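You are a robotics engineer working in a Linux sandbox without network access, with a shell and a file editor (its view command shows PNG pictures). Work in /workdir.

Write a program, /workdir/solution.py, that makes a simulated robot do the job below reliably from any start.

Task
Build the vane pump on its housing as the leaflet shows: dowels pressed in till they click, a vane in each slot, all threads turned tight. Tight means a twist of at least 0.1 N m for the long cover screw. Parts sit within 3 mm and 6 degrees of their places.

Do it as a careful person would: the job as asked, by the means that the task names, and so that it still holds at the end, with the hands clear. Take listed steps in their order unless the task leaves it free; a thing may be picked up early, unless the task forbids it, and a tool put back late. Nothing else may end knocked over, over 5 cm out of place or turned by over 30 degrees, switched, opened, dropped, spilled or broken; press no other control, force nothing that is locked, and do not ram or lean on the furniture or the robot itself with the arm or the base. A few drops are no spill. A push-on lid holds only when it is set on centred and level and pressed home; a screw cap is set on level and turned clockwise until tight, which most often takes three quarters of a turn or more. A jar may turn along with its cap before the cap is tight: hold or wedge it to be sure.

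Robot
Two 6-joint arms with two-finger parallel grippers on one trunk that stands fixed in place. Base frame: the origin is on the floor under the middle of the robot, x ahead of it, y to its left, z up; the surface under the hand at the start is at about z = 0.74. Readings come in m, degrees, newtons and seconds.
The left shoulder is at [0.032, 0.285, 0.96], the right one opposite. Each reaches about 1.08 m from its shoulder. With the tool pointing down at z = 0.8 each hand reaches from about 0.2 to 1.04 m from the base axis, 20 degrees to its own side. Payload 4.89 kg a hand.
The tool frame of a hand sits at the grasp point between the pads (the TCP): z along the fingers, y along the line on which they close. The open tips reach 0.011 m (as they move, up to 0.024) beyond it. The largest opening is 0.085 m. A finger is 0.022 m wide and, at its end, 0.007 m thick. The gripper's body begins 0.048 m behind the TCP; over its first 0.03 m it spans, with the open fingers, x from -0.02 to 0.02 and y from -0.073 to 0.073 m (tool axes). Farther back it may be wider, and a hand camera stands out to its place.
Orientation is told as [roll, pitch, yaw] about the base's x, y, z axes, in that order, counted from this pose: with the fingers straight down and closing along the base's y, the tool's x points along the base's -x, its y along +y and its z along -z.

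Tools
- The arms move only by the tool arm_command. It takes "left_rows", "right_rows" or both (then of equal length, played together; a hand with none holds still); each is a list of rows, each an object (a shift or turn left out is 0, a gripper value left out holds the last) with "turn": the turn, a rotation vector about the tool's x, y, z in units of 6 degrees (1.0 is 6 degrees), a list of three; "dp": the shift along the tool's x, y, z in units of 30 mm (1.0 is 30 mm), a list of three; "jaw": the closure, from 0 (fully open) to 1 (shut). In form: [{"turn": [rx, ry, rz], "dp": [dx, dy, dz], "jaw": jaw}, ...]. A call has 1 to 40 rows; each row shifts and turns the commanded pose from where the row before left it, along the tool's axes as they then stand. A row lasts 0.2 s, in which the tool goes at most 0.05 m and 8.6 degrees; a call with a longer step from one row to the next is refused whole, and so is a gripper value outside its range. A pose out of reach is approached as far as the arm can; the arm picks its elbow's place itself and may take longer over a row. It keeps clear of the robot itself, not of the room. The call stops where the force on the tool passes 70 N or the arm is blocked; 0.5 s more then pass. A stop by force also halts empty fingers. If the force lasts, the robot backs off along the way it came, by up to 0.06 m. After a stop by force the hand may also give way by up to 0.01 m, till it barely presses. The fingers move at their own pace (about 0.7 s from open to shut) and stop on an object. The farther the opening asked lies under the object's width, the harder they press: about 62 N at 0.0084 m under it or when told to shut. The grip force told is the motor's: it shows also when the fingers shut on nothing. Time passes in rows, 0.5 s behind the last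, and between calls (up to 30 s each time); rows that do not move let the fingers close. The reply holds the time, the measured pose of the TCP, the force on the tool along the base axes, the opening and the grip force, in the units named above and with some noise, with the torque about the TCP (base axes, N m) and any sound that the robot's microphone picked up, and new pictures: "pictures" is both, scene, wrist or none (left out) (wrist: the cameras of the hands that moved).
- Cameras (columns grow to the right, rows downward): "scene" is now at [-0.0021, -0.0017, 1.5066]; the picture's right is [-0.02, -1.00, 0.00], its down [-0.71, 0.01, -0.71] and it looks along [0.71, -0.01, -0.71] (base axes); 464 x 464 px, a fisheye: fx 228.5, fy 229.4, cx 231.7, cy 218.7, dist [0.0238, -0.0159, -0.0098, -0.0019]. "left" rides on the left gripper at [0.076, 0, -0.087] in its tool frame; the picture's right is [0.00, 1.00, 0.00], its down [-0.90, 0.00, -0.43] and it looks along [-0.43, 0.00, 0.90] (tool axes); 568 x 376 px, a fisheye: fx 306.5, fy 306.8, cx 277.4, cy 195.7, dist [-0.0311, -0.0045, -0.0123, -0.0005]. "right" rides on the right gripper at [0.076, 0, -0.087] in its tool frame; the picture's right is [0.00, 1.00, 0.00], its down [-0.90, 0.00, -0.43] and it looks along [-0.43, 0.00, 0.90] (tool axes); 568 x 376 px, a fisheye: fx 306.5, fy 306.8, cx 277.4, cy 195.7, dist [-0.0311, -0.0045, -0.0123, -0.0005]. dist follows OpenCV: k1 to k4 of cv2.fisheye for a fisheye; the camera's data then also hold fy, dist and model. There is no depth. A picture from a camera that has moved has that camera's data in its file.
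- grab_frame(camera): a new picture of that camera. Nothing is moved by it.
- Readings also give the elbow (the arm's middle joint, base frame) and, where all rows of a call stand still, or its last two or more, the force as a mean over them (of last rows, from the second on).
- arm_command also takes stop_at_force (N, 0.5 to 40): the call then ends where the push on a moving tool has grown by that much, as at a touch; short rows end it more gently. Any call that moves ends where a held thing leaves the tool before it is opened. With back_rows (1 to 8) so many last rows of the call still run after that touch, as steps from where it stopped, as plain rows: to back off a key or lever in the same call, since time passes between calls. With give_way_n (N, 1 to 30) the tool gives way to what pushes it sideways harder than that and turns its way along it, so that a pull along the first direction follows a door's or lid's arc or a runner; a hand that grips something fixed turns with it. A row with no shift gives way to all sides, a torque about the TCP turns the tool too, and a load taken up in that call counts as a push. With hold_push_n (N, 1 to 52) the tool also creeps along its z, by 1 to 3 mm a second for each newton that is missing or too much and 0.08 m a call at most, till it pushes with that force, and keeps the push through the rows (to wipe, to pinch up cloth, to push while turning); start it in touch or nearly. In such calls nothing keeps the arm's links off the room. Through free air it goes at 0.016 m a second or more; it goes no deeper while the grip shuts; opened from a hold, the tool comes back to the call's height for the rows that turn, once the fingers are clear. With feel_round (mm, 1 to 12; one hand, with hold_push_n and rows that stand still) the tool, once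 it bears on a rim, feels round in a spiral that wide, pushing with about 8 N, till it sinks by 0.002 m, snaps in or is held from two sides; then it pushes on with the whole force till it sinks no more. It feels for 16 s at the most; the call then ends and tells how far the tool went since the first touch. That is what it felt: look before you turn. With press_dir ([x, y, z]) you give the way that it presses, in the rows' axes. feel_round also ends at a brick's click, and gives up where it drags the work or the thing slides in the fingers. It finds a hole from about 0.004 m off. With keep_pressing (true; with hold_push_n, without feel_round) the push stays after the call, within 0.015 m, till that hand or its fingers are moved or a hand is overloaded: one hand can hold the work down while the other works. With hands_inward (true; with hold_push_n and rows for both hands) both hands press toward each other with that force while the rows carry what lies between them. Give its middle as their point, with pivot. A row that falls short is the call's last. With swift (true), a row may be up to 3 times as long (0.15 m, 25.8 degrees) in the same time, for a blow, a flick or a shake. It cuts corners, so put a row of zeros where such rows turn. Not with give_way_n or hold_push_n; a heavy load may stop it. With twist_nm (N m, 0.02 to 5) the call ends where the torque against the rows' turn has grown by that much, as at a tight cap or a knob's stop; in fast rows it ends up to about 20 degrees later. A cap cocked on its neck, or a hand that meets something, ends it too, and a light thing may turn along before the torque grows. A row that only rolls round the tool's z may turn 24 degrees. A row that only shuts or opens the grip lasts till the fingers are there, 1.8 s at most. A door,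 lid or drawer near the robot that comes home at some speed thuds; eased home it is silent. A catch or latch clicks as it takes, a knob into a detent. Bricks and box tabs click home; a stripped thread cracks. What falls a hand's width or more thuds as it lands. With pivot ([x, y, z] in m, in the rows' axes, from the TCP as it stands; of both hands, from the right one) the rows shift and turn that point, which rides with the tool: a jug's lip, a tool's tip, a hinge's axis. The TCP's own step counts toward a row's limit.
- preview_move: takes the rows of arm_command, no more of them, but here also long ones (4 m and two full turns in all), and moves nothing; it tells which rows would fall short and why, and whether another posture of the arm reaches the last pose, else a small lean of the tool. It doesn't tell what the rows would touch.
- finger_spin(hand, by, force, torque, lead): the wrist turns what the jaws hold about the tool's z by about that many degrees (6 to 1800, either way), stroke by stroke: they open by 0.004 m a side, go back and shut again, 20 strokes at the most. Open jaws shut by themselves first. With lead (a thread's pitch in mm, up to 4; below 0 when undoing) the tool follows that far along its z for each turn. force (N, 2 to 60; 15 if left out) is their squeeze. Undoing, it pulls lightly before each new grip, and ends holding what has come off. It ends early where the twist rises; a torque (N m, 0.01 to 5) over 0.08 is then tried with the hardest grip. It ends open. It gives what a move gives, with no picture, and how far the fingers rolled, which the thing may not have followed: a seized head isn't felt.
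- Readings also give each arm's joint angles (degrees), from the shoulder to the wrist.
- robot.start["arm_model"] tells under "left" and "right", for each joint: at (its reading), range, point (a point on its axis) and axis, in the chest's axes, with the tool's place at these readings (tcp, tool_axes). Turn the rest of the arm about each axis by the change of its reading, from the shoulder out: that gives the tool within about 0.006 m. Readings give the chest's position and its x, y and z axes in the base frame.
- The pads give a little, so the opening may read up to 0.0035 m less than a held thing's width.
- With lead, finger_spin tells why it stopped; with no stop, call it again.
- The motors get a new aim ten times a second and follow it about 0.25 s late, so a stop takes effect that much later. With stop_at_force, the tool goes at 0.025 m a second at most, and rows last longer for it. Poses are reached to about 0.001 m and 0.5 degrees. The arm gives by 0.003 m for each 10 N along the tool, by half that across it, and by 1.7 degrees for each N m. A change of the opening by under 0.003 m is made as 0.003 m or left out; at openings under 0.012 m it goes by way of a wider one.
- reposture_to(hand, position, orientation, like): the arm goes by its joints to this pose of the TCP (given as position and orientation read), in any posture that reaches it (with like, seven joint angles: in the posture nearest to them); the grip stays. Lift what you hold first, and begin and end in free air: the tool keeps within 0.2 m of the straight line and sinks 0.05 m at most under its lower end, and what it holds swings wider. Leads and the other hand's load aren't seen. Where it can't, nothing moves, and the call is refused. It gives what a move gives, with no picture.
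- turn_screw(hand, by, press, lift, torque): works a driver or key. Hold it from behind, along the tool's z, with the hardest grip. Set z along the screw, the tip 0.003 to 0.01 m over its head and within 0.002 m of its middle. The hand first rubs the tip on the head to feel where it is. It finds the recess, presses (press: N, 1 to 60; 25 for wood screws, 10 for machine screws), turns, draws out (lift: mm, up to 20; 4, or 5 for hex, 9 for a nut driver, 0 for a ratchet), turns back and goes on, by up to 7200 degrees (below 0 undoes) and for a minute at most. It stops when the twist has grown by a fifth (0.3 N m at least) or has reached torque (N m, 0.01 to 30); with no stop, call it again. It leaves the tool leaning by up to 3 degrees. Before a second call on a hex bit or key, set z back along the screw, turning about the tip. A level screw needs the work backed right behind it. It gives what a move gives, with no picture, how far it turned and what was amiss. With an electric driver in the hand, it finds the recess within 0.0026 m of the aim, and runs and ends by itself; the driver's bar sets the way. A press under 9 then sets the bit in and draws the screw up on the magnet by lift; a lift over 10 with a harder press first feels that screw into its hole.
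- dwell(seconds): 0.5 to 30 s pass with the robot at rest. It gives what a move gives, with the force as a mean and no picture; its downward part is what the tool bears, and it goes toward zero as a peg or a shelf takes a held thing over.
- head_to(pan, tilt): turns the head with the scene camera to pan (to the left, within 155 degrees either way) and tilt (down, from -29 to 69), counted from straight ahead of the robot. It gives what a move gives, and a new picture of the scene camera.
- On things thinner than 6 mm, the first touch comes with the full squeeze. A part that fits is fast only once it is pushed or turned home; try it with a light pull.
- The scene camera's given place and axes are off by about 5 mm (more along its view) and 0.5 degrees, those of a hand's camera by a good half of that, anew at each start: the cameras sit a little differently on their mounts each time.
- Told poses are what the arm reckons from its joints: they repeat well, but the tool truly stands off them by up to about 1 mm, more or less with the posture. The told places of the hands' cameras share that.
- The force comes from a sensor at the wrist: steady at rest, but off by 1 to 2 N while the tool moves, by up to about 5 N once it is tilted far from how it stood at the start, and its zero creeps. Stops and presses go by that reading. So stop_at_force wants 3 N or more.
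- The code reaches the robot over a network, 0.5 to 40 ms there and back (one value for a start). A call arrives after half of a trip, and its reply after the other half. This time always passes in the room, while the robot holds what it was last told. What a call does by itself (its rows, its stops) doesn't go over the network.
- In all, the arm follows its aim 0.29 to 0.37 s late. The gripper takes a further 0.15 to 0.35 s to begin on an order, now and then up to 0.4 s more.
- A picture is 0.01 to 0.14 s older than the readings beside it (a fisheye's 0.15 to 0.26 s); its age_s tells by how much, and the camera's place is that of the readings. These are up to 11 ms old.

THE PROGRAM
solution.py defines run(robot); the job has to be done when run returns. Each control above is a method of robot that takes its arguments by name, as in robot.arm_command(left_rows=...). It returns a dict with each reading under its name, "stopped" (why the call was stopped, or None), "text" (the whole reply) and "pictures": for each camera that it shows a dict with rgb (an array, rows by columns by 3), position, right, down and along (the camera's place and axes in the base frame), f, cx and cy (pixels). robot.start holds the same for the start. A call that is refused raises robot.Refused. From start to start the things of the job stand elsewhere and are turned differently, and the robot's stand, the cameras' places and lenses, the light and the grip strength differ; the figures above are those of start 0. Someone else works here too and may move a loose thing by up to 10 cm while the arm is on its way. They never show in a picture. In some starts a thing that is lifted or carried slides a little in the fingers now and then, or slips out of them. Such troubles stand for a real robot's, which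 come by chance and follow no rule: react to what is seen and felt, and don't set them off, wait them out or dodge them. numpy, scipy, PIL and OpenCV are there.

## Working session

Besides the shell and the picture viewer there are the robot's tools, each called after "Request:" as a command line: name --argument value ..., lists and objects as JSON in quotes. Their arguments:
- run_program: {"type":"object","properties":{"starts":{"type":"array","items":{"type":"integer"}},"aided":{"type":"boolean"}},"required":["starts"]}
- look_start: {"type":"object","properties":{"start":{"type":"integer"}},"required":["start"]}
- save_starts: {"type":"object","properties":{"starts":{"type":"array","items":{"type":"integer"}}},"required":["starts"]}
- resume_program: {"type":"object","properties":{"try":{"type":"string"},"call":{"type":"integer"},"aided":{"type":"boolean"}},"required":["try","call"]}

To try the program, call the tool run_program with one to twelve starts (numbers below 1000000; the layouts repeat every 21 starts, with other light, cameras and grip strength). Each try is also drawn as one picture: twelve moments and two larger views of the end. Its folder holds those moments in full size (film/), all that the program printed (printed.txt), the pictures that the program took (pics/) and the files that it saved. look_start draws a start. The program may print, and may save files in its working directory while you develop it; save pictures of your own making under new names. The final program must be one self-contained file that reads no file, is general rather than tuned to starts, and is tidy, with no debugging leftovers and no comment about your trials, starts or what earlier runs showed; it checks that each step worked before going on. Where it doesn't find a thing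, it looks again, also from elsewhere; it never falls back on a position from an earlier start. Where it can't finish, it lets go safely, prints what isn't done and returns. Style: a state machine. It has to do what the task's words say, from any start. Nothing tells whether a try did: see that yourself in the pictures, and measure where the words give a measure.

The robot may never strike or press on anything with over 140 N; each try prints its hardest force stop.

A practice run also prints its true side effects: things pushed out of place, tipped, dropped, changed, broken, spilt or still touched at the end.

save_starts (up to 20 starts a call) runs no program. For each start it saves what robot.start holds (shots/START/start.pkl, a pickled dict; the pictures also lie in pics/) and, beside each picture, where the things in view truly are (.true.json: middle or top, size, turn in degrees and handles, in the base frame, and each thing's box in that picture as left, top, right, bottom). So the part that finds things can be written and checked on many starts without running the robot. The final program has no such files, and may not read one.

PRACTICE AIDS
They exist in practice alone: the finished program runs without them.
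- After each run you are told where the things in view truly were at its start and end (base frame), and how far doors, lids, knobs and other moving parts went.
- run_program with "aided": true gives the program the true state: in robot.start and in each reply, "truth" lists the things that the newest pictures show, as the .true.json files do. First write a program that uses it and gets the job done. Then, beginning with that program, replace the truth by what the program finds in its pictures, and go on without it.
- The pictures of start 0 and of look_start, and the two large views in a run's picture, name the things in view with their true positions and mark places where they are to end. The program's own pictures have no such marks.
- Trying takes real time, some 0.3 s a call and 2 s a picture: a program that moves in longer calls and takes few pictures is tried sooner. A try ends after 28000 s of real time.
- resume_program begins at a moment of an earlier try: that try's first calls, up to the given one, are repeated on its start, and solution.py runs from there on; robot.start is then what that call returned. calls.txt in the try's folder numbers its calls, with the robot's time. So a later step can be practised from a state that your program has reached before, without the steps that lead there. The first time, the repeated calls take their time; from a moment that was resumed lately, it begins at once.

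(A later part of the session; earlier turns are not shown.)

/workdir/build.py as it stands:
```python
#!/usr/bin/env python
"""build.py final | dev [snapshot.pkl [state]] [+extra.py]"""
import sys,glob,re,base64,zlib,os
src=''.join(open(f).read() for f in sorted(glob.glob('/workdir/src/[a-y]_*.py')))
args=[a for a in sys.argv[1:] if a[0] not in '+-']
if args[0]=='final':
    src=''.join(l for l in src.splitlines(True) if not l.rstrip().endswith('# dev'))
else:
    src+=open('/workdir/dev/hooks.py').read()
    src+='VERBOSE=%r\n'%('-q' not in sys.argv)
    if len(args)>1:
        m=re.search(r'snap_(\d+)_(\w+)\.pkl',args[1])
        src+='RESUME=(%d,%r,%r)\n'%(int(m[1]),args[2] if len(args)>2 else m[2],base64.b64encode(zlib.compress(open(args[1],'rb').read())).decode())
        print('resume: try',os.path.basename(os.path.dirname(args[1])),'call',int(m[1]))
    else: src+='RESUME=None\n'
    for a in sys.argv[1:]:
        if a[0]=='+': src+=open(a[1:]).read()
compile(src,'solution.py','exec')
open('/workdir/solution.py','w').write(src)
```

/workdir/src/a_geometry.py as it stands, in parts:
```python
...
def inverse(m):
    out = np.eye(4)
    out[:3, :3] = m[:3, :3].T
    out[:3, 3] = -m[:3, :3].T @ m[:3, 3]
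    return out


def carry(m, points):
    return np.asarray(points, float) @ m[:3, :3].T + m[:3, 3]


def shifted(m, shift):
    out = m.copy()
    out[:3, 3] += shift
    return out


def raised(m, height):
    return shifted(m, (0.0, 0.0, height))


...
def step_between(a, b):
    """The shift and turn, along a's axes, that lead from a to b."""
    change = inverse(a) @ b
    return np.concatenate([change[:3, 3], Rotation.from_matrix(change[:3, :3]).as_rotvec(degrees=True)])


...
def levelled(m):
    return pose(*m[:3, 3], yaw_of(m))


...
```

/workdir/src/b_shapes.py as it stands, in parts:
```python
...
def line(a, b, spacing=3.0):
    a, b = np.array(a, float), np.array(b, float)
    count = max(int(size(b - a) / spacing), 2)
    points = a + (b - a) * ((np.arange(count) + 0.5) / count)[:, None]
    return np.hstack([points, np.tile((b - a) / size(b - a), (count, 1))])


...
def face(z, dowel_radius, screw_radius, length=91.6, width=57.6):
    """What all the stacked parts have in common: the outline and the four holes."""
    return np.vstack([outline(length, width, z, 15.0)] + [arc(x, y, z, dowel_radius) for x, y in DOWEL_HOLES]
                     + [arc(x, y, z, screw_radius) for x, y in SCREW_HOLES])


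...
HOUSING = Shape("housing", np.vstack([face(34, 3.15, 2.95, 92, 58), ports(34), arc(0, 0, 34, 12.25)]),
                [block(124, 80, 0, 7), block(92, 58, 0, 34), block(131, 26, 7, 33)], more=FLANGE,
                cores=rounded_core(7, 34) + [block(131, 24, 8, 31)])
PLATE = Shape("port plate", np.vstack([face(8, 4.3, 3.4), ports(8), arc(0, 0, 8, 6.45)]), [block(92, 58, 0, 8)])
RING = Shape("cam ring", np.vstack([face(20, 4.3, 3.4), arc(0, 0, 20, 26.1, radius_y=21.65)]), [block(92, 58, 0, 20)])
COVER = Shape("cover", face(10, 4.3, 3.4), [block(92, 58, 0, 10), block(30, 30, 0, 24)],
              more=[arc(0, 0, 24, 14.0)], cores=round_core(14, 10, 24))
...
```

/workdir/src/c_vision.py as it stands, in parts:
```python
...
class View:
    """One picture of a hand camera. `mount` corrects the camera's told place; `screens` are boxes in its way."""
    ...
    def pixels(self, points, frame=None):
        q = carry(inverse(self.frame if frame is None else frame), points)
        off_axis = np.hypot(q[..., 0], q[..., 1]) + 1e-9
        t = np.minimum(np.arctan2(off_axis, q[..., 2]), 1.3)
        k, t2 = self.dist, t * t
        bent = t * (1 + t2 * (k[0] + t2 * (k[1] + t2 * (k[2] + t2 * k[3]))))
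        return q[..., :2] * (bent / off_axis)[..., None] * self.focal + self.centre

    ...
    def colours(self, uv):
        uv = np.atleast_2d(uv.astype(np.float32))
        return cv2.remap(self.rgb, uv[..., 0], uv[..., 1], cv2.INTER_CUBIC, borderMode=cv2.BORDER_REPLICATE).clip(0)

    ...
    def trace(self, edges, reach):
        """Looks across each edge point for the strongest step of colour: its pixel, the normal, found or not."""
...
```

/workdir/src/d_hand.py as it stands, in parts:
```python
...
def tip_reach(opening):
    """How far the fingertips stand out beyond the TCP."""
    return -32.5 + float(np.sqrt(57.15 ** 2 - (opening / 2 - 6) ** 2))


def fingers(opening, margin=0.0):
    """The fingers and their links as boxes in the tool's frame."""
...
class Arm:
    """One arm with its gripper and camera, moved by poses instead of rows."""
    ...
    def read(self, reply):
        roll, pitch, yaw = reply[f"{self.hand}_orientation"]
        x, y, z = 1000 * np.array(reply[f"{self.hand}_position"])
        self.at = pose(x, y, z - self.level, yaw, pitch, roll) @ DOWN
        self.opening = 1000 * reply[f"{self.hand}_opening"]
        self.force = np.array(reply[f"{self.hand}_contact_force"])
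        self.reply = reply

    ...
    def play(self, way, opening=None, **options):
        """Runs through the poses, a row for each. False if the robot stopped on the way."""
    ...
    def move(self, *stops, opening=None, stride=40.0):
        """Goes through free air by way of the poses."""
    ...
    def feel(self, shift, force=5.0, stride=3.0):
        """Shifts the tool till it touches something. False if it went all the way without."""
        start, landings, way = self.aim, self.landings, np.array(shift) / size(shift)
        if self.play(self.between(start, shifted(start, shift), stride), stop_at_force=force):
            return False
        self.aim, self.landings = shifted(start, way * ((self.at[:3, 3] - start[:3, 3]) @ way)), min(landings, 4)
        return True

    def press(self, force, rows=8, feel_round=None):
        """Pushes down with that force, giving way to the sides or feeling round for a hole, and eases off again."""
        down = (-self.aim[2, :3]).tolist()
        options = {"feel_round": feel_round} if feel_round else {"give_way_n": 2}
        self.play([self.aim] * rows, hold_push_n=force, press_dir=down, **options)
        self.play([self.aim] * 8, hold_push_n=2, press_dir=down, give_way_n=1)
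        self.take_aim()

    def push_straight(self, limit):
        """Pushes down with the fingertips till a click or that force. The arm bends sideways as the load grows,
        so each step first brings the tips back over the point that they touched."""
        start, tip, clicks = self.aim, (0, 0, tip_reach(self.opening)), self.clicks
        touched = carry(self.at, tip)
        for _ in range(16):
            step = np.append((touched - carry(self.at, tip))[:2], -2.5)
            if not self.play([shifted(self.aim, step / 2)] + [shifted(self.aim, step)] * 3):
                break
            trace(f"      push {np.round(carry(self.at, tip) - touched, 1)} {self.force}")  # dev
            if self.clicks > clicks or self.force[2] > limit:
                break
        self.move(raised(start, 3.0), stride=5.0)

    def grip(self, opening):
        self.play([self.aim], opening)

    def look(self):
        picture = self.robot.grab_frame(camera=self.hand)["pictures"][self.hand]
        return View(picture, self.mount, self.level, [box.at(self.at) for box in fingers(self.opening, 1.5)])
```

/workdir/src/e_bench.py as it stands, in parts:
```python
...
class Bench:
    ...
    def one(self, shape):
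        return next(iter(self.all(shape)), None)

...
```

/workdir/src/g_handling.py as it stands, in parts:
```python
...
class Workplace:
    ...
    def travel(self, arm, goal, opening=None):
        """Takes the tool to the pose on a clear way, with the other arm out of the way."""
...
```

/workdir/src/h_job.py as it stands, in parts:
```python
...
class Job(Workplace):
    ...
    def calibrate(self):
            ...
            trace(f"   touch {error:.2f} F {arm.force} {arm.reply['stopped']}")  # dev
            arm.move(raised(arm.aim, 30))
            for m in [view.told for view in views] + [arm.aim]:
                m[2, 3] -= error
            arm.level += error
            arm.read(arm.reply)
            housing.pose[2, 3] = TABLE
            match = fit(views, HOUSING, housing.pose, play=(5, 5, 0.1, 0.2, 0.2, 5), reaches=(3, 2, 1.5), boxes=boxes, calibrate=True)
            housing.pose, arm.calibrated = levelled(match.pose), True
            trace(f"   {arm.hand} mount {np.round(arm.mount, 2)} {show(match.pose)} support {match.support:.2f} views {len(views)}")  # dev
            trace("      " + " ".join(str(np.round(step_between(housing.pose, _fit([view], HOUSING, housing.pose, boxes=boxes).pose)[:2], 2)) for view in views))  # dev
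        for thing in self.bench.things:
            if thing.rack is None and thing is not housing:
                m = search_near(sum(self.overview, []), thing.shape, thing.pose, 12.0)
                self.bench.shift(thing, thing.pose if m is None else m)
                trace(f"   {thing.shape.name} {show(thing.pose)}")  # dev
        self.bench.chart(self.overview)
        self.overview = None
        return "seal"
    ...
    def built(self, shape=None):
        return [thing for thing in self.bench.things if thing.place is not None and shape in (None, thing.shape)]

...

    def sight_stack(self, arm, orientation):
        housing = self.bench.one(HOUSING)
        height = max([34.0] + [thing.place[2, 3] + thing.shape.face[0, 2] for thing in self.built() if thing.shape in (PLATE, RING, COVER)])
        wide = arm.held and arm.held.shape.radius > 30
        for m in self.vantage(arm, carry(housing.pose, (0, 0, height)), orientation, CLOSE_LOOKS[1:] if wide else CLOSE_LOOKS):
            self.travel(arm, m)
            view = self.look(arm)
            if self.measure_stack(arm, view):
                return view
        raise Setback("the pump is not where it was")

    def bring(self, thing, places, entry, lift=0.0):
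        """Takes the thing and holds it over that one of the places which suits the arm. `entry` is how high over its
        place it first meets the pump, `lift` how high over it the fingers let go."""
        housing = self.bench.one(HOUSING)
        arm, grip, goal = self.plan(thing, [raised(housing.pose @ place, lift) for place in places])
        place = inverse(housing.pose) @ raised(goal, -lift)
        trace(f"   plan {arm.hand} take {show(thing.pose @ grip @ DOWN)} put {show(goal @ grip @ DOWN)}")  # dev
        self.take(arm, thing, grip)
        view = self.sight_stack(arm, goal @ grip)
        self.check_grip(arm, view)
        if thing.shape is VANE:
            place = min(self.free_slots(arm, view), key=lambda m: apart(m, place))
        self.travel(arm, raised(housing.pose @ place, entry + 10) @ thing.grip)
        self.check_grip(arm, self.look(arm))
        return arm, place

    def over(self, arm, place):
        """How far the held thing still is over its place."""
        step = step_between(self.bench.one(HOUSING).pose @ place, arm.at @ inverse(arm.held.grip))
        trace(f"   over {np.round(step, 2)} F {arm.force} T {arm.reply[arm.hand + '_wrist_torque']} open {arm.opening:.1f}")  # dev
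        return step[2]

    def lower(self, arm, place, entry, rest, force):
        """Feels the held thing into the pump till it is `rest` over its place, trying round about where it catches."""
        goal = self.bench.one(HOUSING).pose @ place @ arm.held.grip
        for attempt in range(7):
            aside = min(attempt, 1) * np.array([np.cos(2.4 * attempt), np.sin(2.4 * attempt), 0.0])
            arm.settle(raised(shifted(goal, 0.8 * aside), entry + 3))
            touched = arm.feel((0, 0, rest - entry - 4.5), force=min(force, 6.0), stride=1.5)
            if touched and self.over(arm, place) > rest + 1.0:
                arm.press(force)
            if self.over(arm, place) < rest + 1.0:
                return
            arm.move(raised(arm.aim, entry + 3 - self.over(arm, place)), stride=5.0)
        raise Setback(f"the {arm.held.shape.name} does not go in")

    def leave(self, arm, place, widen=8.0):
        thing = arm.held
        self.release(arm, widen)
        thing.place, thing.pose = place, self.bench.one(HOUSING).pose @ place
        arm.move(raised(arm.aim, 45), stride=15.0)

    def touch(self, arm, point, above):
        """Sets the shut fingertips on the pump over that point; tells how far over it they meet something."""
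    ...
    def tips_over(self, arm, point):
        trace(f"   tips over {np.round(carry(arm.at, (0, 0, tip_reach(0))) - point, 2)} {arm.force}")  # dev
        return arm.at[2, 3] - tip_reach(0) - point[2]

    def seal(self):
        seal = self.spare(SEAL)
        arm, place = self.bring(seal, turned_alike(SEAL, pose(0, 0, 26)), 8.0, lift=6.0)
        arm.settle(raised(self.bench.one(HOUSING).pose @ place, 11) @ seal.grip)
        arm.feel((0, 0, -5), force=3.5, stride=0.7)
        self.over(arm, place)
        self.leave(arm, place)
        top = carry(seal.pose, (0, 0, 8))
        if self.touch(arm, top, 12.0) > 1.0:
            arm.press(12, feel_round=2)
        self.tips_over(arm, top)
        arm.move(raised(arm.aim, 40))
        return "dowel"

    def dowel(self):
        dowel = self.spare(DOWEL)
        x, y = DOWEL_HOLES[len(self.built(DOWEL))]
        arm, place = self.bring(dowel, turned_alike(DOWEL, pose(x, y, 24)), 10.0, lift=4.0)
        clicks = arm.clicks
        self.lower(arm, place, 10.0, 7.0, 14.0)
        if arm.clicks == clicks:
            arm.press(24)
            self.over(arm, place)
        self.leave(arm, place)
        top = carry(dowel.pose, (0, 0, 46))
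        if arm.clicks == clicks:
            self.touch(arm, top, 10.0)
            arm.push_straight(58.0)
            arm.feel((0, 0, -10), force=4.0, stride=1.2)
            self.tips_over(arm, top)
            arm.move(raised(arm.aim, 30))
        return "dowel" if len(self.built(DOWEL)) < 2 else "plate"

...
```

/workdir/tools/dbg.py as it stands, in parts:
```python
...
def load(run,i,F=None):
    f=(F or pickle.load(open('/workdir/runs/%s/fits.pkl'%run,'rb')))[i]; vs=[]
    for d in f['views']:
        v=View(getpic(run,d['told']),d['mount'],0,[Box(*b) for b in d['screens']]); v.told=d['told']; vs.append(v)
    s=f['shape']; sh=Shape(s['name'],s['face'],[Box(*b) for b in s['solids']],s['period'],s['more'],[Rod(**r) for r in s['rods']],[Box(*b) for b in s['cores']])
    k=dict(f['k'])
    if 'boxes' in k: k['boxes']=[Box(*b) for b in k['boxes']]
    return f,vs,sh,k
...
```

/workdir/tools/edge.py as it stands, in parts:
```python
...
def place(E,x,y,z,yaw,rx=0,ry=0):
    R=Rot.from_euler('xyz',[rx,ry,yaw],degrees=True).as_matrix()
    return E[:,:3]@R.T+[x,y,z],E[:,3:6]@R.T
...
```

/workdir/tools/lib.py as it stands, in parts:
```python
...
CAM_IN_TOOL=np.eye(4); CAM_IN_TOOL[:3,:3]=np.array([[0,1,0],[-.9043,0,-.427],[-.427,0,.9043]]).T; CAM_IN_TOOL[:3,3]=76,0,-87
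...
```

Request:
resume_program --try "020_start0" --call 136 --aided true

```text
start 0: the program ran to its end; ended at 285 s after 25 calls; force stops 0; side effects: none; picture: runs/021_start0/film.png
truly, at the start (base frame, m): vane pump housing middle [0.76, -0.256, 0.757], turned -158.0 degrees; lip seal middle [0.979, 0.449, 0.744], turned 163.0 degrees; bronze port plate middle [0.737, 0.361, 0.744], turned -107.0 degrees; cam ring middle [0.747, -0.01, 0.75], turned -33.0 degrees; slotted rotor middle [0.715, 0.138, 0.765], turned 98.0 degrees; carbon vane middle [0.84, -0.08, 0.754], turned 0.0 degrees; carbon vane middle [0.84, -0.12, 0.754], turned 0.0 degrees; carbon vane middle [0.84, -0.16, 0.754], turned 0.0 degrees; carbon vane middle [0.88, -0.08, 0.754], turned 0.0 degrees; carbon vane middle [0.88, -0.12, 0.754], turned 0.0 degrees; carbon vane middle [0.88, -0.16, 0.754], turned 0.0 degrees; vane pump cover middle [0.838, 0.147, 0.752], turned -127.0 degrees; stepped dowel middle [0.87, 0.358, 0.776], turned -90.0 degrees; stepped dowel middle [0.87, 0.324, 0.776], turned -90.0 degrees; long cover screw middle [0.87, -0.23, 0.768], turned -90.0 degrees; long cover screw middle [0.87, -0.27, 0.768], turned -90.0 degrees
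truly, at the end (base frame, m): vane pump housing middle [0.704, -0.122, 0.757], turned 150.0 degrees; lip seal middle [0.704, -0.122, 0.77], turned 134.0 degrees; bronze port plate middle [0.737, 0.361, 0.744], turned -107.0 degrees; cam ring middle [0.747, -0.01, 0.75], turned -33.0 degrees; slotted rotor middle [0.715, 0.138, 0.765], turned 98.0 degrees; carbon vane middle [0.84, -0.08, 0.754], turned 0.0 degrees; carbon vane middle [0.84, -0.12, 0.754], turned 0.0 degrees; carbon vane middle [0.84, -0.16, 0.754], turned 0.0 degrees; carbon vane middle [0.88, -0.08, 0.754], turned 0.0 degrees; carbon vane middle [0.88, -0.12, 0.754], turned 0.0 degrees; carbon vane middle [0.88, -0.16, 0.754], turned 0.0 degrees; vane pump cover middle [0.838, 0.147, 0.752], turned -127.0 degrees; stepped dowel middle [0.87, 0.358, 0.776], turned -90.0 degrees; stepped dowel middle [0.87, 0.324, 0.776], turned -90.0 degrees; long cover screw middle [0.87, -0.23, 0.768], turned -90.0 degrees; electric cross screwdriver middle [0.85, -0.371, 0.899], turned 0.0 degrees
      [([704.0, -122.0, 777.0], 134.0, 1)] [([704.0, -121.0, 757.0], 150.0, 0)]
   4    settle 0 miss 0.21 [ 0.15 -0.15  0.1   0.    0.    0.05]
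[-0.6        -0.5         6.89583334]
   6       push [0. 0. 0.] [0.5 0.8 3.7]
   7       push [ 0.2  0.1 -0.9] [-0.4  1.3  7.7]
   8       push [ 0.2  0.1 -1.3] [-1.7  2.3  9.9]
   9       push [ 0.5 -0.2 -2.6] [-2.6  2.  12. ]
  10       push [ 0.2 -0.2 -6.3] [-0.2  1.1  8.9]
  11       push [ 0.2 -0.2 -6.5] [-0.8  2.1 14.3]
  12       push [ 0.2 -0.2 -6.5] [-1.5  2.7 18.2]
  13       push [ 0.2 -0.2 -6.5] [-2.2  3.5 22.2]
  14       push [ 0.1 -0.2 -6.5] [-2.9  1.7 27.1]
  15       push [ 0.1 -0.2 -6.5] [-4.   2.1 30.8]
  16       push [ 0.2 -0.2 -6.5] [-2.   2.4 35.6]
  17       push [ 0.1 -0.2 -6.5] [-2.7  3.2 39.6]
  18       push [ 0.2 -0.2 -6.5] [-3.4  3.7 43.1]
  19       push [ 0.2 -0.2 -6.6] [-4.8  4.4 48.8]
  20       push [ 0.2 -0.2 -6.6] [-5.5  5.2 52.5]
      [([704.0, -122.0, 770.0], 134.0, 0)] [([704.0, -122.0, 757.0], 150.0, 0)]
[ 0.         -0.9         0.09583334]
      [([704.0, -122.0, 770.0], 134.0, 0)] [([704.0, -122.0, 757.0], 150.0, 0)]
```

```bash
cd /workdir/tools; cat > t9.py <<'E'
from lib import *
import json
ims=[]
for f,op in [(sorted(glob.glob('/workdir/runs/021_start0/pics/*left.png'))[0],0),('/workdir/runs/019_start0/pics/108_left.png',38)]:
    p=json.load(open(f[:-4]+'.json')); p['rgb']=cv2.imread(f)[:,:,::-1].copy()
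    v=View(p,np.array([2.31,-0.01,-3.41,0.18,0.39,0.32]),0,[])
    tool=v.told@inverse(CAM_IN_TOOL); t=tip_reach(op); h=op/2
    E=np.vstack([line((11,s*y,t-30),(11,s*y,t),2) for s in (-1,1) for y in (h,h+7)]+[line((x,s*h,t),(x,s*(h+7),t),1.5) for s in (-1,1) for x in (-11,11)])
    S=5
    im=cv2.resize((255*(v.rgb/255)**.6).astype(np.uint8)[:,:,::-1],None,fx=S,fy=S,interpolation=cv2.INTER_CUBIC)
    q=v.pixels(carry(tool,E[:,:3]))
    for pt in q: cv2.circle(im,tuple(np.round(((pt+.5)*S-.5)*16).astype(int)),16,(0,0,255),-1,cv2.LINE_AA,4)
    c=(q.mean(0)*S).astype(int); w=200 if op==0 else 380
    ims.append(im[c[1]-260:c[1]+260,c[0]-w:c[0]+w])
cv2.imwrite('/workdir/view/a.png',np.hstack(ims))
E
python t9.py && echo ok
```

```text
ok
```

View /workdir/view/a.png

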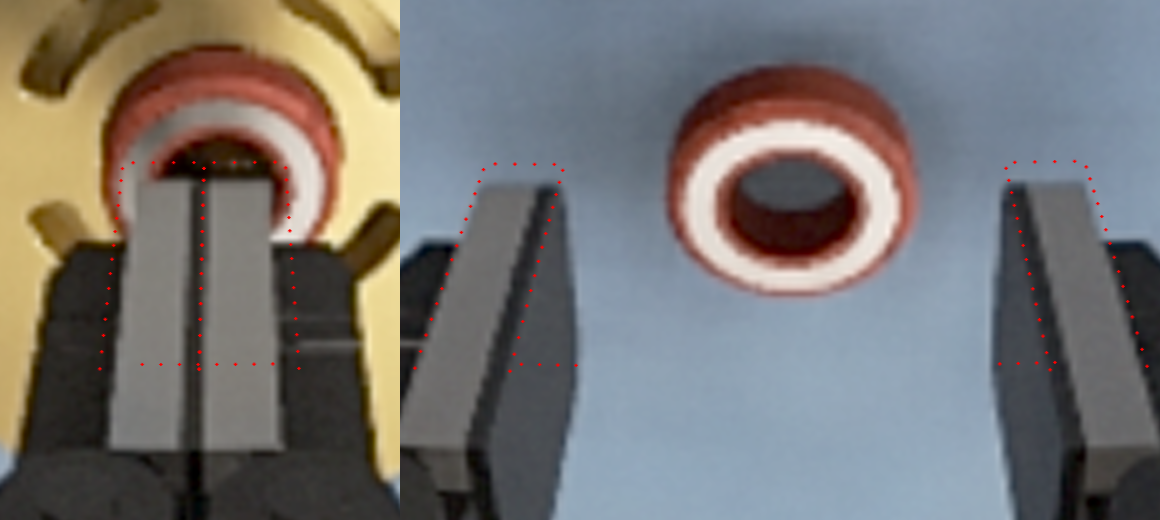

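```bash
cd /workdir; python - <<'E'
p='src/d_hand.py'; s=open(p).read()
a=s.index("    def push_straight(self, limit)"); b=s.index("    def grip(self, opening)")
s=s[:a]+'''    def push_straight(self, home, least, most=56.0):
        """Pushes down with the fingertips till a click, till they bear at the height `home` with the force `least`,
        or up to the force `most`. The arm bends sideways under the load, so each step first makes up for that."""
        start, tip, clicks = self.aim, (0, 0, tip_reach(self.opening)), self.clicks
        touched, unloaded = carry(self.at, tip), self.force
        for _ in range(16):
            step = 0.8 * (touched - carry(self.at, tip)) + 0.1 * (self.force - unloaded)
            step[2] = -3.2
            if not self.play([shifted(self.aim, step / 2)] + [shifted(self.aim, step)] * 3):
                break
            trace(f"      push {np.round(carry(self.at, tip) - touched, 1)} {self.force}")  # dev
            is_home = carry(self.at, tip)[2] < home + 0.8
            if self.clicks > clicks or self.force[2] > (least if is_home else most):
                break
        height = carry(self.at, tip)[2]
        self.move(raised(start, 3.0), stride=5.0)
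        return height - home

'''+s[b:]
s+='''
    def centre_camera(self):
        """Corrects the camera's mount so that it sees the dark seam of the shut fingers on the tool's axis."""
        view, across = self.look(), np.arange(-4.0, 4.0, 0.05)
        seam = np.stack(np.broadcast_arrays(10.0, across, np.arange(-5.0, 20.0)[:, None]), -1)
        profile = view.colours(view.pixels(carry(self.at, seam))).mean((0, 2))
        off = across[np.convolve(profile - profile.mean(), np.hanning(50), "same").argmin()]
        trace(f"   seam {off:.2f}")  # dev
        if abs(off) < 1.5:
            self.mount[0] -= off
'''
open(p,'w').write(s)

p='src/h_job.py'; s=open(p).read()
s=s.replace('''            housing.pose, arm.calibrated = levelled(match.pose), True
''','''            housing.pose, arm.calibrated = levelled(match.pose), True
            arm.centre_camera()
''')
s=s.replace('''        self.travel(arm, raised(housing.pose @ place, entry + 10) @ thing.grip)
''','''        self.travel(arm, raised(housing.pose @ place, max(entry + 10, self.height() + 8 - place[2, 3])) @ thing.grip)
''')
s=s.replace('''    def sight_stack(self, arm, orientation):
        housing = self.bench.one(HOUSING)
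        height = max([34.0] + [thing.place[2, 3] + thing.shape.face[0, 2] for thing in self.built() if thing.shape in (PLATE, RING, COVER)])
''','''    def height(self):
        """Of the pump's upper face, as far as it is built."""
        return max([34.0] + [thing.place[2, 3] + thing.shape.face[0, 2] for thing in self.built() if thing.shape in (PLATE, RING, COVER)])

    def sight_stack(self, arm, orientation):
        housing, height = self.bench.one(HOUSING), self.height()
''')
s=s.replace('''        arm.feel((0, 0, -5), force=3.5, stride=0.7)
        self.over(arm, place)
        self.leave(arm, place)
        top = carry(seal.pose, (0, 0, 8))
        if self.touch(arm, top, 12.0) > 1.0:
            arm.press(12, feel_round=2)
        self.tips_over(arm, top)
''','''        arm.feel((0, 0, -5.5), force=3.5, stride=0.7)
        self.over(arm, place)
        self.leave(arm, place)
        top = carry(seal.pose, (0, 0, 8))
        self.touch(arm, top, 12.0)
        left = arm.push_straight(top[2], 25.0)
        trace(f"   seal left {left:.2f}")  # dev
''')
s=s.replace('''            arm.push_straight(58.0)
            arm.feel((0, 0, -10), force=4.0, stride=1.2)
            self.tips_over(arm, top)
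''','''            left = arm.push_straight(top[2], 56.0)
            trace(f"   dowel left {left:.2f}")  # dev
''')
s=s.replace('''            touched = arm.feel((0, 0, rest - entry - 4.5), force=min(force, 6.0), stride=1.5)
            if touched and self.over(arm, place) > rest + 1.0:
                arm.press(force)
''','''            arm.feel((0, 0, rest - entry - 4.5), force=min(force, 6.0), stride=1.5)
            if self.over(arm, place) > rest + 1.0:
                arm.press(force)
''')
open(p,'w').write(s)
E
./build.py dev runs/011_start0/snap_0042_calibrate.pkl +dev/x0.py 2>/dev/null; cat > dev/x0.py <<'E'
Arm.clicks=0
E
./build.py dev runs/011_start0/snap_0042_calibrate.pkl +dev/x0.py
```

```text
resume: try 011_start0 call 42
resume: try 011_start0 call 42
```

Request:
resume_program --try "011_start0" --call 42

```text
start 0: the program ran to its end; ended at 465 s after 229 calls; force stops 0; side effects: none; picture: runs/022_start0/film.png
truly, at the start (base frame, m): vane pump housing middle [0.76, -0.256, 0.757], turned -158.0 degrees; lip seal middle [0.979, 0.449, 0.744], turned 163.0 degrees; bronze port plate middle [0.737, 0.361, 0.744], turned -107.0 degrees; cam ring middle [0.747, -0.01, 0.75], turned -33.0 degrees; slotted rotor middle [0.715, 0.138, 0.765], turned 98.0 degrees; carbon vane middle [0.84, -0.08, 0.754], turned 0.0 degrees; carbon vane middle [0.84, -0.12, 0.754], turned 0.0 degrees; carbon vane middle [0.84, -0.16, 0.754], turned 0.0 degrees; carbon vane middle [0.88, -0.08, 0.754], turned 0.0 degrees; carbon vane middle [0.88, -0.12, 0.754], turned 0.0 degrees; carbon vane middle [0.88, -0.16, 0.754], turned 0.0 degrees; vane pump cover middle [0.838, 0.147, 0.752], turned -127.0 degrees; stepped dowel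 middle [0.87, 0.358, 0.776], turned -90.0 degrees; stepped dowel middle [0.87, 0.324, 0.776], turned -90.0 degrees; long cover screw middle [0.87, -0.23, 0.768], turned -90.0 degrees; long cover screw middle [0.87, -0.27, 0.768], turned -90.0 degrees
truly, at the end (base frame, m): vane pump housing middle [0.704, -0.121, 0.757], turned 150.0 degrees; bronze port plate middle [0.704, -0.121, 0.778], turned 150.0 degrees; cam ring middle [0.704, -0.121, 0.792], turned -30.0 degrees; slotted rotor middle [0.703, -0.121, 0.788], turned 91.0 degrees; carbon vane middle [0.69, -0.114, 0.792], turned -29.0 degrees; carbon vane middle [0.703, -0.106, 0.792], turned -90.0 degrees; carbon vane middle [0.84, -0.16, 0.754], turned 0.0 degrees; carbon vane middle [0.88, -0.08, 0.754], turned 0.0 degrees; carbon vane middle [0.88, -0.12, 0.754], turned 0.0 degrees; carbon vane middle [0.88, -0.16, 0.754], turned 0.0 degrees; vane pump cover middle [0.838, 0.147, 0.752], turned -127.0 degrees; stepped dowel middle [0.682, -0.091, 0.787], turned -138.0 degrees; long cover screw middle [0.87, -0.23, 0.768], turned -90.0 degrees; long cover screw middle [0.87, -0.27, 0.768], turned -90.0 degrees; electric cross screwdriver middle [0.85, -0.371, 0.899], turned 0.0 degrees; way bar (green end pushed in: it drives in; red: o middle [0.85, -0.376, 0.848], slid to 0.005 (shut -0.005, open 0.005)
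truly, parts that move: electric cross screwdriver shaft turns from 0 (shut) to 360 (open) degrees: 0 at the start, 0 to 0 on the way, 0 at the end; way bar (green end pushed in: it drives in; red: o slides from -5 (shut) to 5 (open) mm: 5 at the start, 5 to 5 on the way, 5 at the end
 242    gripped vane opening 4.8 off [-0.36 -0.   -0.74 -0.   -0.2  -0.  ] F [ 0.  -1.  -0.8]
 245       fit#56 stack sup 0.85 seen 0.81
 245    stack [ 0.52  0.07  0.11 -0.02  0.01  0.03]
 245       fit#57 vane sup 0.00 seen 0.00
 245    in hand [0. 0. 0. 0. 0. 0.] 0.00
 245       fit#58 rotor sup 0.95 seen 1.00
 245    rotor [ 0.22  0.05  0.01 -0.   -0.   -0.07]
 247       fit#59 vane sup 0.00 seen 0.00
 247    in hand [0. 0. 0. 0. 0. 0.] 0.00
 249    settle 1 miss 0.33 [-0.35  0.35 -0.67  0.2   0.1   0.02]
 250    over [ 0.37 -0.01  9.69  0.2  -0.1  -0.04] F [ 0.6 -0.9 -0.4] T [0.13, 0.09, 0.03] open 4.8
 250    over [ 0.37 -0.01  9.69  0.2  -0.1  -0.04] F [ 0.6 -0.9 -0.4] T [0.13, 0.09, 0.03] open 4.8
 252 == vane  t=436 cpu=12
 252    plan left take (831.5 -119.2 783.1 y-0.2 l10.0) put (703.5 -98.7 831.1 y-89.2 l10.0)
 254       fit#60 vane rack sup 0.99 seen 0.80
 254    locate vane rack (858.5 -119.7 739.9 y90.0 l0.0) moved [-0.45  0.27  0.27] sup 0.99
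 256       fit#61 vane sup 0.83 seen 0.52
 256    locate vane (839.1 -119.5 744.0 y177.1 l0.0) moved [-0.63 -0.3  -2.93] sup 0.83
 257    settle 0 miss 0.37 [-0.23  0.39 -1.13  0.04 -0.    0.2 ]
 259    gripped vane opening 5.2 off [ 0.19  0.   -1.1   0.   -0.    0.  ] F [-0.2 -1.2  0.1]
 262       fit#62 stack sup 0.94 seen 0.77
 262    stack [ 0.85 -0.65  0.1  -0.02  0.01  0.07]
 262       fit#63 vane sup 0.00 seen 0.00
 262    in hand [0. 0. 0. 0. 0. 0.] 0.00
 262       fit#64 rotor sup 0.95 seen 0.99
 262    rotor [-0.12  0.04  0.   -0.   -0.   -0.26]
 264       fit#65 vane sup 0.00 seen 0.05
 264    in hand [0. 0. 0. 0. 0. 0.] 0.00
 266    settle 1 miss 0.30 [-0.25 -0.14  0.14  0.1   0.1   0.02]
 267    over [-0.    0.32 19.69  0.1  -0.1  -0.04] F [ 0.  -0.2  0.2] T [0.09, 0.03, 0.02] open 4.8
 269    over [-0.    0.22  8.89  0.1  -0.1  -0.04] F [0.4 0.1 2.4] T [-0.03, 0.08, 0.02] open 4.8
 271 == vane  t=465 cpu=12
Traceback (most recent call last):
  File "solution.py", line 1387, in run
    job.run(RESUME[1])
    ~~~~~~~^^^^^^^^^^^
  File "solution.py", line 1324, in run
    state = getattr(self, state)()
  File "solution.py", line 1304, in vane
    arm, place = self.bring(vane, self.free_slots(), 20.0, lift=10.0)
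                 ~~~~~~~~~~^^^^^^^^^^^^^^^^^^^^^^^^^^^^^^^^^^^^^^^^^^
  File "solution.py", line 1188, in bring
    arm, grip, goal = self.plan(thing, [raised(housing.pose @ place, lift) for place in places])
    ^^^^^^^^^^^^^^^
TypeError: cannot unpack non-iterable NoneType object
```

```bash
cd /workdir; grep -v "fit#\|settle\| push \|locate\|plan \|gripped" runs/022_start0/printed.txt | cut -c1-130
```

```text
  42 == calibrate  t=0 cpu=1
  60    touch -0.03 F [ 0.2 -0.6  0.4] stopped in row 12 (right hand): the force on the tool changed by as much as was asked; the 
  62    seam -1.00
  62    right mount [ 1.92 -0.95  3.31 -0.31 -0.19  0.09] (702.2 -122.2 740.0 y-30.0 l0.2) support 0.79 views 8
  62       [-0.8   0.68] [-0.65  0.94] [-0.55  0.6 ] [-0.17  0.91] [0.86 0.64] [-1.18  0.16] [-0.63 -0.61] [ 0.34 -0.96]
  81    touch -0.33 F [0.4 0.  0. ] stopped in row 14 (left hand): the force on the tool changed by as much as was asked; the comm
  83    seam -0.95
  83    left mount [ 3.4   0.37 -3.63  0.24  0.36  0.29] (702.5 -122.0 740.0 y-29.9 l0.1) support 0.81 views 8
  83       [-0.21  1.18] [0.14 1.03] [0.29 1.  ] [0.61 0.51] [ 0.96 -0.01] [-0.59  0.62] [-0.92 -0.09] [-0.49 -0.73]
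  83    lip seal (977.5 449.2 740.0 y-0.0 l0.0)
  83    port plate (734.8 360.9 740.0 y72.6 l0.0)
  83    cam ring (745.8 -9.5 740.0 y145.9 l0.0)
  83    rotor (713.8 137.9 740.0 y37.5 l0.0)
  83    cover (835.8 147.4 740.0 y53.7 l0.0)
  83    dowel rack (869.0 369.8 740.0 y88.8 l0.0)
  83    vane rack (857.9 -119.1 740.0 y90.0 l0.0)
  83    screw rack (868.9 -249.5 740.0 y90.0 l0.0)
  83    driver in its stand (849.0 -369.9 740.0 y0.0 l0.0)
  83 == seal  t=155 cpu=8
  93    stack [ 0.23  1.24 -0.07 -0.    0.01 -0.01]
  93    in hand [-0.39  0.21 -0.01  0.01  0.06 -0.  ] 0.43
  95    in hand [ 0.04 -0.04 -0.01 -0.   -0.03  0.  ] 0.58
  97    over [ 0.19  0.09  7.9  -0.    0.    0.02] F [0.  0.  2.9] T [0.07, 0.03, 0.02] open 23.2
 102    tips over [-0.36  0.24  7.9 ] [0.  0.3 0. ]
 111    seal left -0.70
 112 == dowel  t=207 cpu=9
 124    stack [-0.12  0.4   0.05  0.   -0.    0.06]
 124    in hand [-0.48  0.08 -0.02  0.01 -0.36 -0.  ] 0.61
 126    in hand [-0.64  0.04 -0.05 -0.01  0.06  0.  ] 0.35
 128    over [-0.36 -0.23  8.3  -0.02  0.1   0.15] F [-0.8  0.1  4.5] T [0.0, 0.05, 0.02] open 8.0
 130    over [-0.85 -0.3   5.6  -0.02  0.1   0.15] F [0.8 0.3 2.2] T [-0.12, 0.12, 0.02] open 8.0
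 132    over [-0.62 -0.22  4.3  -0.21  0.06  0.15] F [0.5 0.5 2.5] T [-0.1, 0.08, 0.03] open 8.0
 137    tips over [-0.24  0.34  4.4 ] [-0.5  0.   0.7]
 144       [arm_command] None heard: snap
 145    dowel left -0.79
 146 == dowel  t=264 cpu=9
 157    stack [-0.1  -0.54 -0.04 -0.    0.   -0.02]
 157    in hand [-0.14  0.04 -0.   -0.02 -0.14 -0.  ] 0.56
 159    in hand [-0.14  0.02 -0.    0.01 -0.15  0.  ] 0.68
 165    over [ 0.14 -0.94  7.8   0.1   0.02  0.07] F [0.1 0.2 4.1] T [0.05, 0.18, 0.04] open 7.6
 165    over [ 0.14 -0.94  7.8   0.1   0.02  0.07] F [0.1 0.2 4.1] T [0.05, 0.18, 0.04] open 7.6
 167    over [-0.02 -1.09  3.61 -0.95 -0.37  0.07] F [-0.3 -0.8  1.5] T [0.09, 0.12, 0.02] open 7.6
 172    tips over [ 0.36 -0.58  3.6 ] [ 0.4 -0.6  0.7]
 177       [arm_command] None heard: snap
 178    dowel left -0.60
 179 == plate  t=320 cpu=10
 189    stack [ 0.23  0.44  0.04 -0.   -0.    0.07]
 189    in hand [-0.29  0.42 -0.17 -0.1   0.13  0.07] 0.89
 191    in hand [-0.06  0.4  -0.12 -0.09  0.25  0.11] 0.89
 193    over [ 0.23 -0.57  0.1   0.1  -0.1   0.  ] F [-0.3  0.6 -0.4] T [-0.12, 0.08, 0.01] open 58.0
 193    over [ 0.23 -0.57  0.1   0.1  -0.1   0.  ] F [-0.3  0.6 -0.4] T [-0.12, 0.08, 0.01] open 58.0
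 195 == ring  t=350 cpu=10
 205    stack [-0.16 -0.21 -0.   -0.    0.    0.07]
 205    in hand [-0.39  0.38 -0.21  0.01 -0.19  0.04] 0.77
 207    in hand [-0.4   0.28 -0.24  0.02 -0.33  0.03] 0.77
 209    over [-0.35  0.25 -0.1   0.    0.1  -0.16] F [-0.4 -0.5 -1. ] T [-0.01, -0.03, -0.02] open 58.0
 209    over [-0.35  0.25 -0.1   0.    0.1  -0.16] F [-0.4 -0.5 -1. ] T [-0.01, -0.03, -0.02] open 58.0
 211 == rotor  t=374 cpu=11
 221    stack [-0.14  0.16  0.12 -0.01  0.01  0.  ]
 221    in hand [-0.03  0.13  0.01  0.01 -0.02 -0.03] 0.73
 223    in hand [-0.23  0.01 -0.02  0.02 -0.22 -0.02] 0.71
 229    over [ 0.45 -0.5   0.2  -0.   -0.    0.13] F [-0.1  0.3  1. ] T [0.1, 0.08, 0.04] open 11.6
 229    over [ 0.45 -0.5   0.2  -0.   -0.    0.13] F [-0.1  0.3  1. ] T [0.1, 0.08, 0.04] open 11.6
 233    stack [-0.03 -0.19  0.18 -0.01  0.   -0.12]
 233    rotor [ 0.05 -0.11  0.01 -0.    0.    0.71]
 233 == vane  t=409 cpu=11
 245    stack [ 0.52  0.07  0.11 -0.02  0.01  0.03]
 245    in hand [0. 0. 0. 0. 0. 0.] 0.00
 245    rotor [ 0.22  0.05  0.01 -0.   -0.   -0.07]
 247    in hand [0. 0. 0. 0. 0. 0.] 0.00
 250    over [ 0.37 -0.01  9.69  0.2  -0.1  -0.04] F [ 0.6 -0.9 -0.4] T [0.13, 0.09, 0.03] open 4.8
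 250    over [ 0.37 -0.01  9.69  0.2  -0.1  -0.04] F [ 0.6 -0.9 -0.4] T [0.13, 0.09, 0.03] open 4.8
 252 == vane  t=436 cpu=12
 262    stack [ 0.85 -0.65  0.1  -0.02  0.01  0.07]
 262    in hand [0. 0. 0. 0. 0. 0.] 0.00
 262    rotor [-0.12  0.04  0.   -0.   -0.   -0.26]
 264    in hand [0. 0. 0. 0. 0. 0.] 0.00
 267    over [-0.    0.32 19.69  0.1  -0.1  -0.04] F [ 0.  -0.2  0.2] T [0.09, 0.03, 0.02] open 4.8
 269    over [-0.    0.22  8.89  0.1  -0.1  -0.04] F [0.4 0.1 2.4] T [-0.03, 0.08, 0.02] open 4.8
 271 == vane  t=465 cpu=12
Traceback (most recent call last):
  File "solution.py", line 1387, in run
    job.run(RESUME[1])
    ~~~~~~~^^^^^^^^^^^
  File "solution.py", line 1324, in run
    state = getattr(self, state)()
  File "solution.py", line 1304, in vane
    arm, place = self.bring(vane, self.free_slots(), 20.0, lift=10.0)
                 ~~~~~~~~~~^^^^^^^^^^^^^^^^^^^^^^^^^^^^^^^^^^^^^^^^^^
  File "solution.py", line 1188, in bring
    arm, grip, goal = self.plan(thing, [raised(housing.pose @ place, lift) for place in places])
    ^^^^^^^^^^^^^^^
TypeError: cannot unpack non-iterable NoneType object
```

```bash
cd /workdir/tools; ls ../runs/022_start0/pics | grep png | sort -n | head -24 | tr '\n' ' '; cat > t9.py <<'E'
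from lib import *
import json
fs=sorted(glob.glob('/workdir/runs/022_start0/pics/*t.png'),key=lambda f:int(f.split('/')[-1].split('_')[0]))
ims=[]
for f,mt in [(fs[8],[0.92,-0.95,3.31,-0.31,-0.19,0.09]),(fs[17],[2.45,0.37,-3.63,0.24,0.36,0.29])]:
    p=json.load(open(f[:-4]+'.json')); p['rgb']=cv2.imread(f)[:,:,::-1].copy()
    v=View(p,np.array(mt),0,[])
    tool=v.told@inverse(CAM_IN_TOOL)
    across=np.arange(-8,8.01,0.5)
    for z in (-8,5,20):
        P=np.stack(np.broadcast_arrays(10.0,across,np.arange(z-2,z+2.)[:,None]),-1)
        print(f[-12:],z,np.round(v.colours(v.pixels(carry(tool,P))).mean((0,2))).astype(int).tolist())
    print(p['position'],p['right'],p['down'],p['along'])
E
python t9.py
```

```text
055_right.png 058_right.png 060_right.png 062_right.png 065_right.png 068_right.png 070_right.png 073_right.png 078_right.png 082_left.png 085_left.png 087_left.png 089_left.png 092_left.png 094_left.png 097_left.png 099_left.png 104_left.png 107_left.png 109_left.png 116_left.png 118_left.png 140_left.png 142_left.png 78_right.png -8 [9, 9, 9, 8, 66, 104, 103, 103, 103, 104, 104, 104, 107, 95, 38, 23, 24, 85, 104, 102, 102, 100, 101, 101, 100, 99, 103, 69, 16, 18, 19, 20, 19]
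78_right.png 5 [12, 12, 10, 11, 64, 114, 108, 106, 105, 104, 104, 103, 105, 105, 45, 17, 27, 85, 105, 104, 104, 104, 104, 106, 106, 108, 110, 84, 28, 27, 29, 30, 30]
78_right.png 20 [75, 111, 139, 172, 173, 115, 99, 103, 103, 102, 102, 101, 103, 92, 50, 23, 32, 75, 100, 102, 102, 102, 103, 104, 105, 103, 103, 146, 214, 212, 213, 215, 213]
[0.6147, -0.0721, 0.9159] [0.4982, 0.867, -0.004] [0.7853, -0.4493, 0.426] [0.3676, -0.2154, -0.9047]
104_left.png -8 [9, 8, 7, 4, 32, 77, 79, 77, 77, 77, 78, 78, 79, 79, 44, 14, 12, 57, 84, 79, 79, 79, 79, 79, 78, 78, 83, 52, 11, 12, 14, 14, 14]
104_left.png 5 [10, 10, 8, 4, 31, 82, 86, 84, 84, 84, 85, 85, 86, 82, 39, 16, 21, 58, 87, 85, 85, 85, 85, 85, 84, 84, 86, 57, 22, 15, 17, 17, 16]
104_left.png 20 [39, 27, 18, 20, 41, 74, 78, 78, 79, 79, 79, 81, 82, 80, 39, 11, 21, 48, 86, 80, 79, 80, 80, 79, 78, 74, 80, 116, 187, 183, 156, 137, 122]
[0.6143, -0.0726, 0.9148] [0.496, 0.8683, -0.0048] [0.7869, -0.4472, 0.4252] [0.3671, -0.2147, -0.9051]
```

```bash
cd /workdir/tools; cat > t9.py <<'E'
from dbg import *
F=pickle.load(open('/workdir/runs/022_start0/fits.pkl','rb'))
seen=set()
for f in F:
  for v in f['views']:
    if v['call'] in seen: continue
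    seen.add(v['call'])
    at=v['screens'][-1][0]@inverse(fingers(10)[-1].frame)
    print(v['call'],np.round(step_between(CAM_IN_TOOL,inverse(at)@v['told']),2), np.round(carry(inverse(at),carry(v['told']@inverse(CAM_IN_TOOL),(0,0,24))),2))
E
python t9.py | awk 'NR<4 || NR>10' | head -40
```

```text
44 [-0.27  0.11 -0.5   0.04 -0.03  0.03] [ 0.18 -0.37 23.56]
46 [-0.16  0.01 -0.36  0.03  0.02 -0.04] [ 0.2  -0.11 23.71]
48 [-0.53  0.05 -0.9   0.03  0.01 -0.05] [ 0.41 -0.5  23.22]
69 [-0.34  0.03  0.23 -0.05 -0.16 -0.08] [-0.23 -0.68 24.14]
71 [-0.12  0.08  0.55 -0.22 -0.13 -0.09] [-0.75 -0.38 24.17]
73 [-0.18 -0.12  0.39 -0.33 -0.12 -0.09] [-0.69 -0.44 23.97]
75 [-0.43 -0.55  0.15 -0.03 -0.    0.01] [ 0.38 -0.44 24.33]
77 [ 0.21 -0.76 -0.28 -0.04  0.14  0.05] [ 0.73  0.53 24.02]
79 [ 0.1  -0.71  0.32 -0.27  0.19  0.14] [-1.000e-02  4.900e-01  2.425e+01]
85 [-0.2  -0.49  0.32 -0.03 -0.11 -0.02] [ 0.25 -0.45 24.46]
87 [-0.3  -0.44  0.23 -0.04 -0.11 -0.01] [ 0.22 -0.54 24.35]
93 [-0.18 -0.26  0.23 -0.05 -0.12 -0.01] [ 0.04 -0.44 24.26]
95 [-0.64 -0.66  0.39 -0.1  -0.14 -0.07] [ 0.23 -0.93 24.51]
114 [-0.01 -0.41  0.21 -0.04 -0.06  0.02] [ 0.19 -0.17 24.31]
116 [-0.53 -0.72  0.17  0.01 -0.02  0.03] [ 0.59 -0.6  24.48]
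124 [-0.22 -0.56  0.4  -0.09 -0.15 -0.05] [ 0.16 -0.55 24.49]
126 [-0.13 -0.24  0.44 -0.1  -0.15 -0.06] [-0.17 -0.47 24.37]
148 [-0.36 -0.4   0.25 -0.06  0.03 -0.  ] [ 0.13 -0.28 24.32]
150 [-0.34 -0.44  0.12 -0.06  0.02  0.  ] [ 0.23 -0.28 24.23]
157 [-0.03 -0.47  0.07 -0.09 -0.18 -0.04] [ 0.22 -0.44 24.16]
159 [-0.25 -0.44  0.09 -0.09 -0.19 -0.06] [ 0.18 -0.67 24.15]
181 [ 0.04 -0.71  0.11 -0.06  0.18  0.04] [ 0.48  0.45 24.33]
183 [-0.04 -0.53  0.01 -0.11  0.14  0.04] [ 0.26  0.28 24.09]
189 [-0.06 -0.4   0.29 -0.1  -0.16 -0.02] [ 0.04 -0.42 24.3 ]
191 [-0.16 -0.6   0.31 -0.08 -0.14 -0.03] [ 0.25 -0.48 24.43]
197 [-0.37 -0.32  0.29 -0.08 -0.1  -0.09] [ 1.00e-02 -5.70e-01  2.43e+01]
199 [-0.22 -0.54  0.26 -0.03 -0.12 -0.01] [ 0.31 -0.48 24.43]
205 [-0.19 -0.4   0.33 -0.04 -0.15 -0.09] [ 0.13 -0.52 24.42]
207 [-0.24 -0.43  0.2  -0.06 -0.16 -0.07] [ 0.18 -0.59 24.29]
213 [-0.14 -0.55  0.44 -0.04 -0.05 -0.04] [ 0.23 -0.24 24.59]
215 [-0.14 -0.68  0.49 -0.04 -0.04 -0.02] [ 0.33 -0.23 24.69]
221 [-0.37 -0.57  0.32 -0.03 -0.08  0.02] [ 0.31 -0.55 24.49]
223 [-0.5  -0.45  0.05 -0.04 -0.04 -0.07] [ 0.3  -0.57 24.19]
233 [-0.23 -0.71  0.37 -0.04 -0.06  0.05] [ 0.41 -0.38 24.59]
235 [-0.15 -0.63  0.24  0.01 -0.08 -0.03] [ 0.48 -0.34 24.5 ]
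237 [-0.1  -0.7  -0.1  -0.04 -0.07  0.  ] [ 0.6  -0.26 24.17]
245 [-0.46 -0.45  0.11 -0.07 -0.09 -0.07] [ 0.22 -0.64 24.21]
247 [-0.71 -0.14  0.31 -0.08 -0.06 -0.1 ] [-0.16 -0.82 24.24]
254 [-0.28 -0.59  0.15  0.   -0.03 -0.03] [ 0.48 -0.33 24.4 ]
256 [-0.3  -0.42  0.17 -0.05 -0.06 -0.05] [ 0.21 -0.43 24.27]
```

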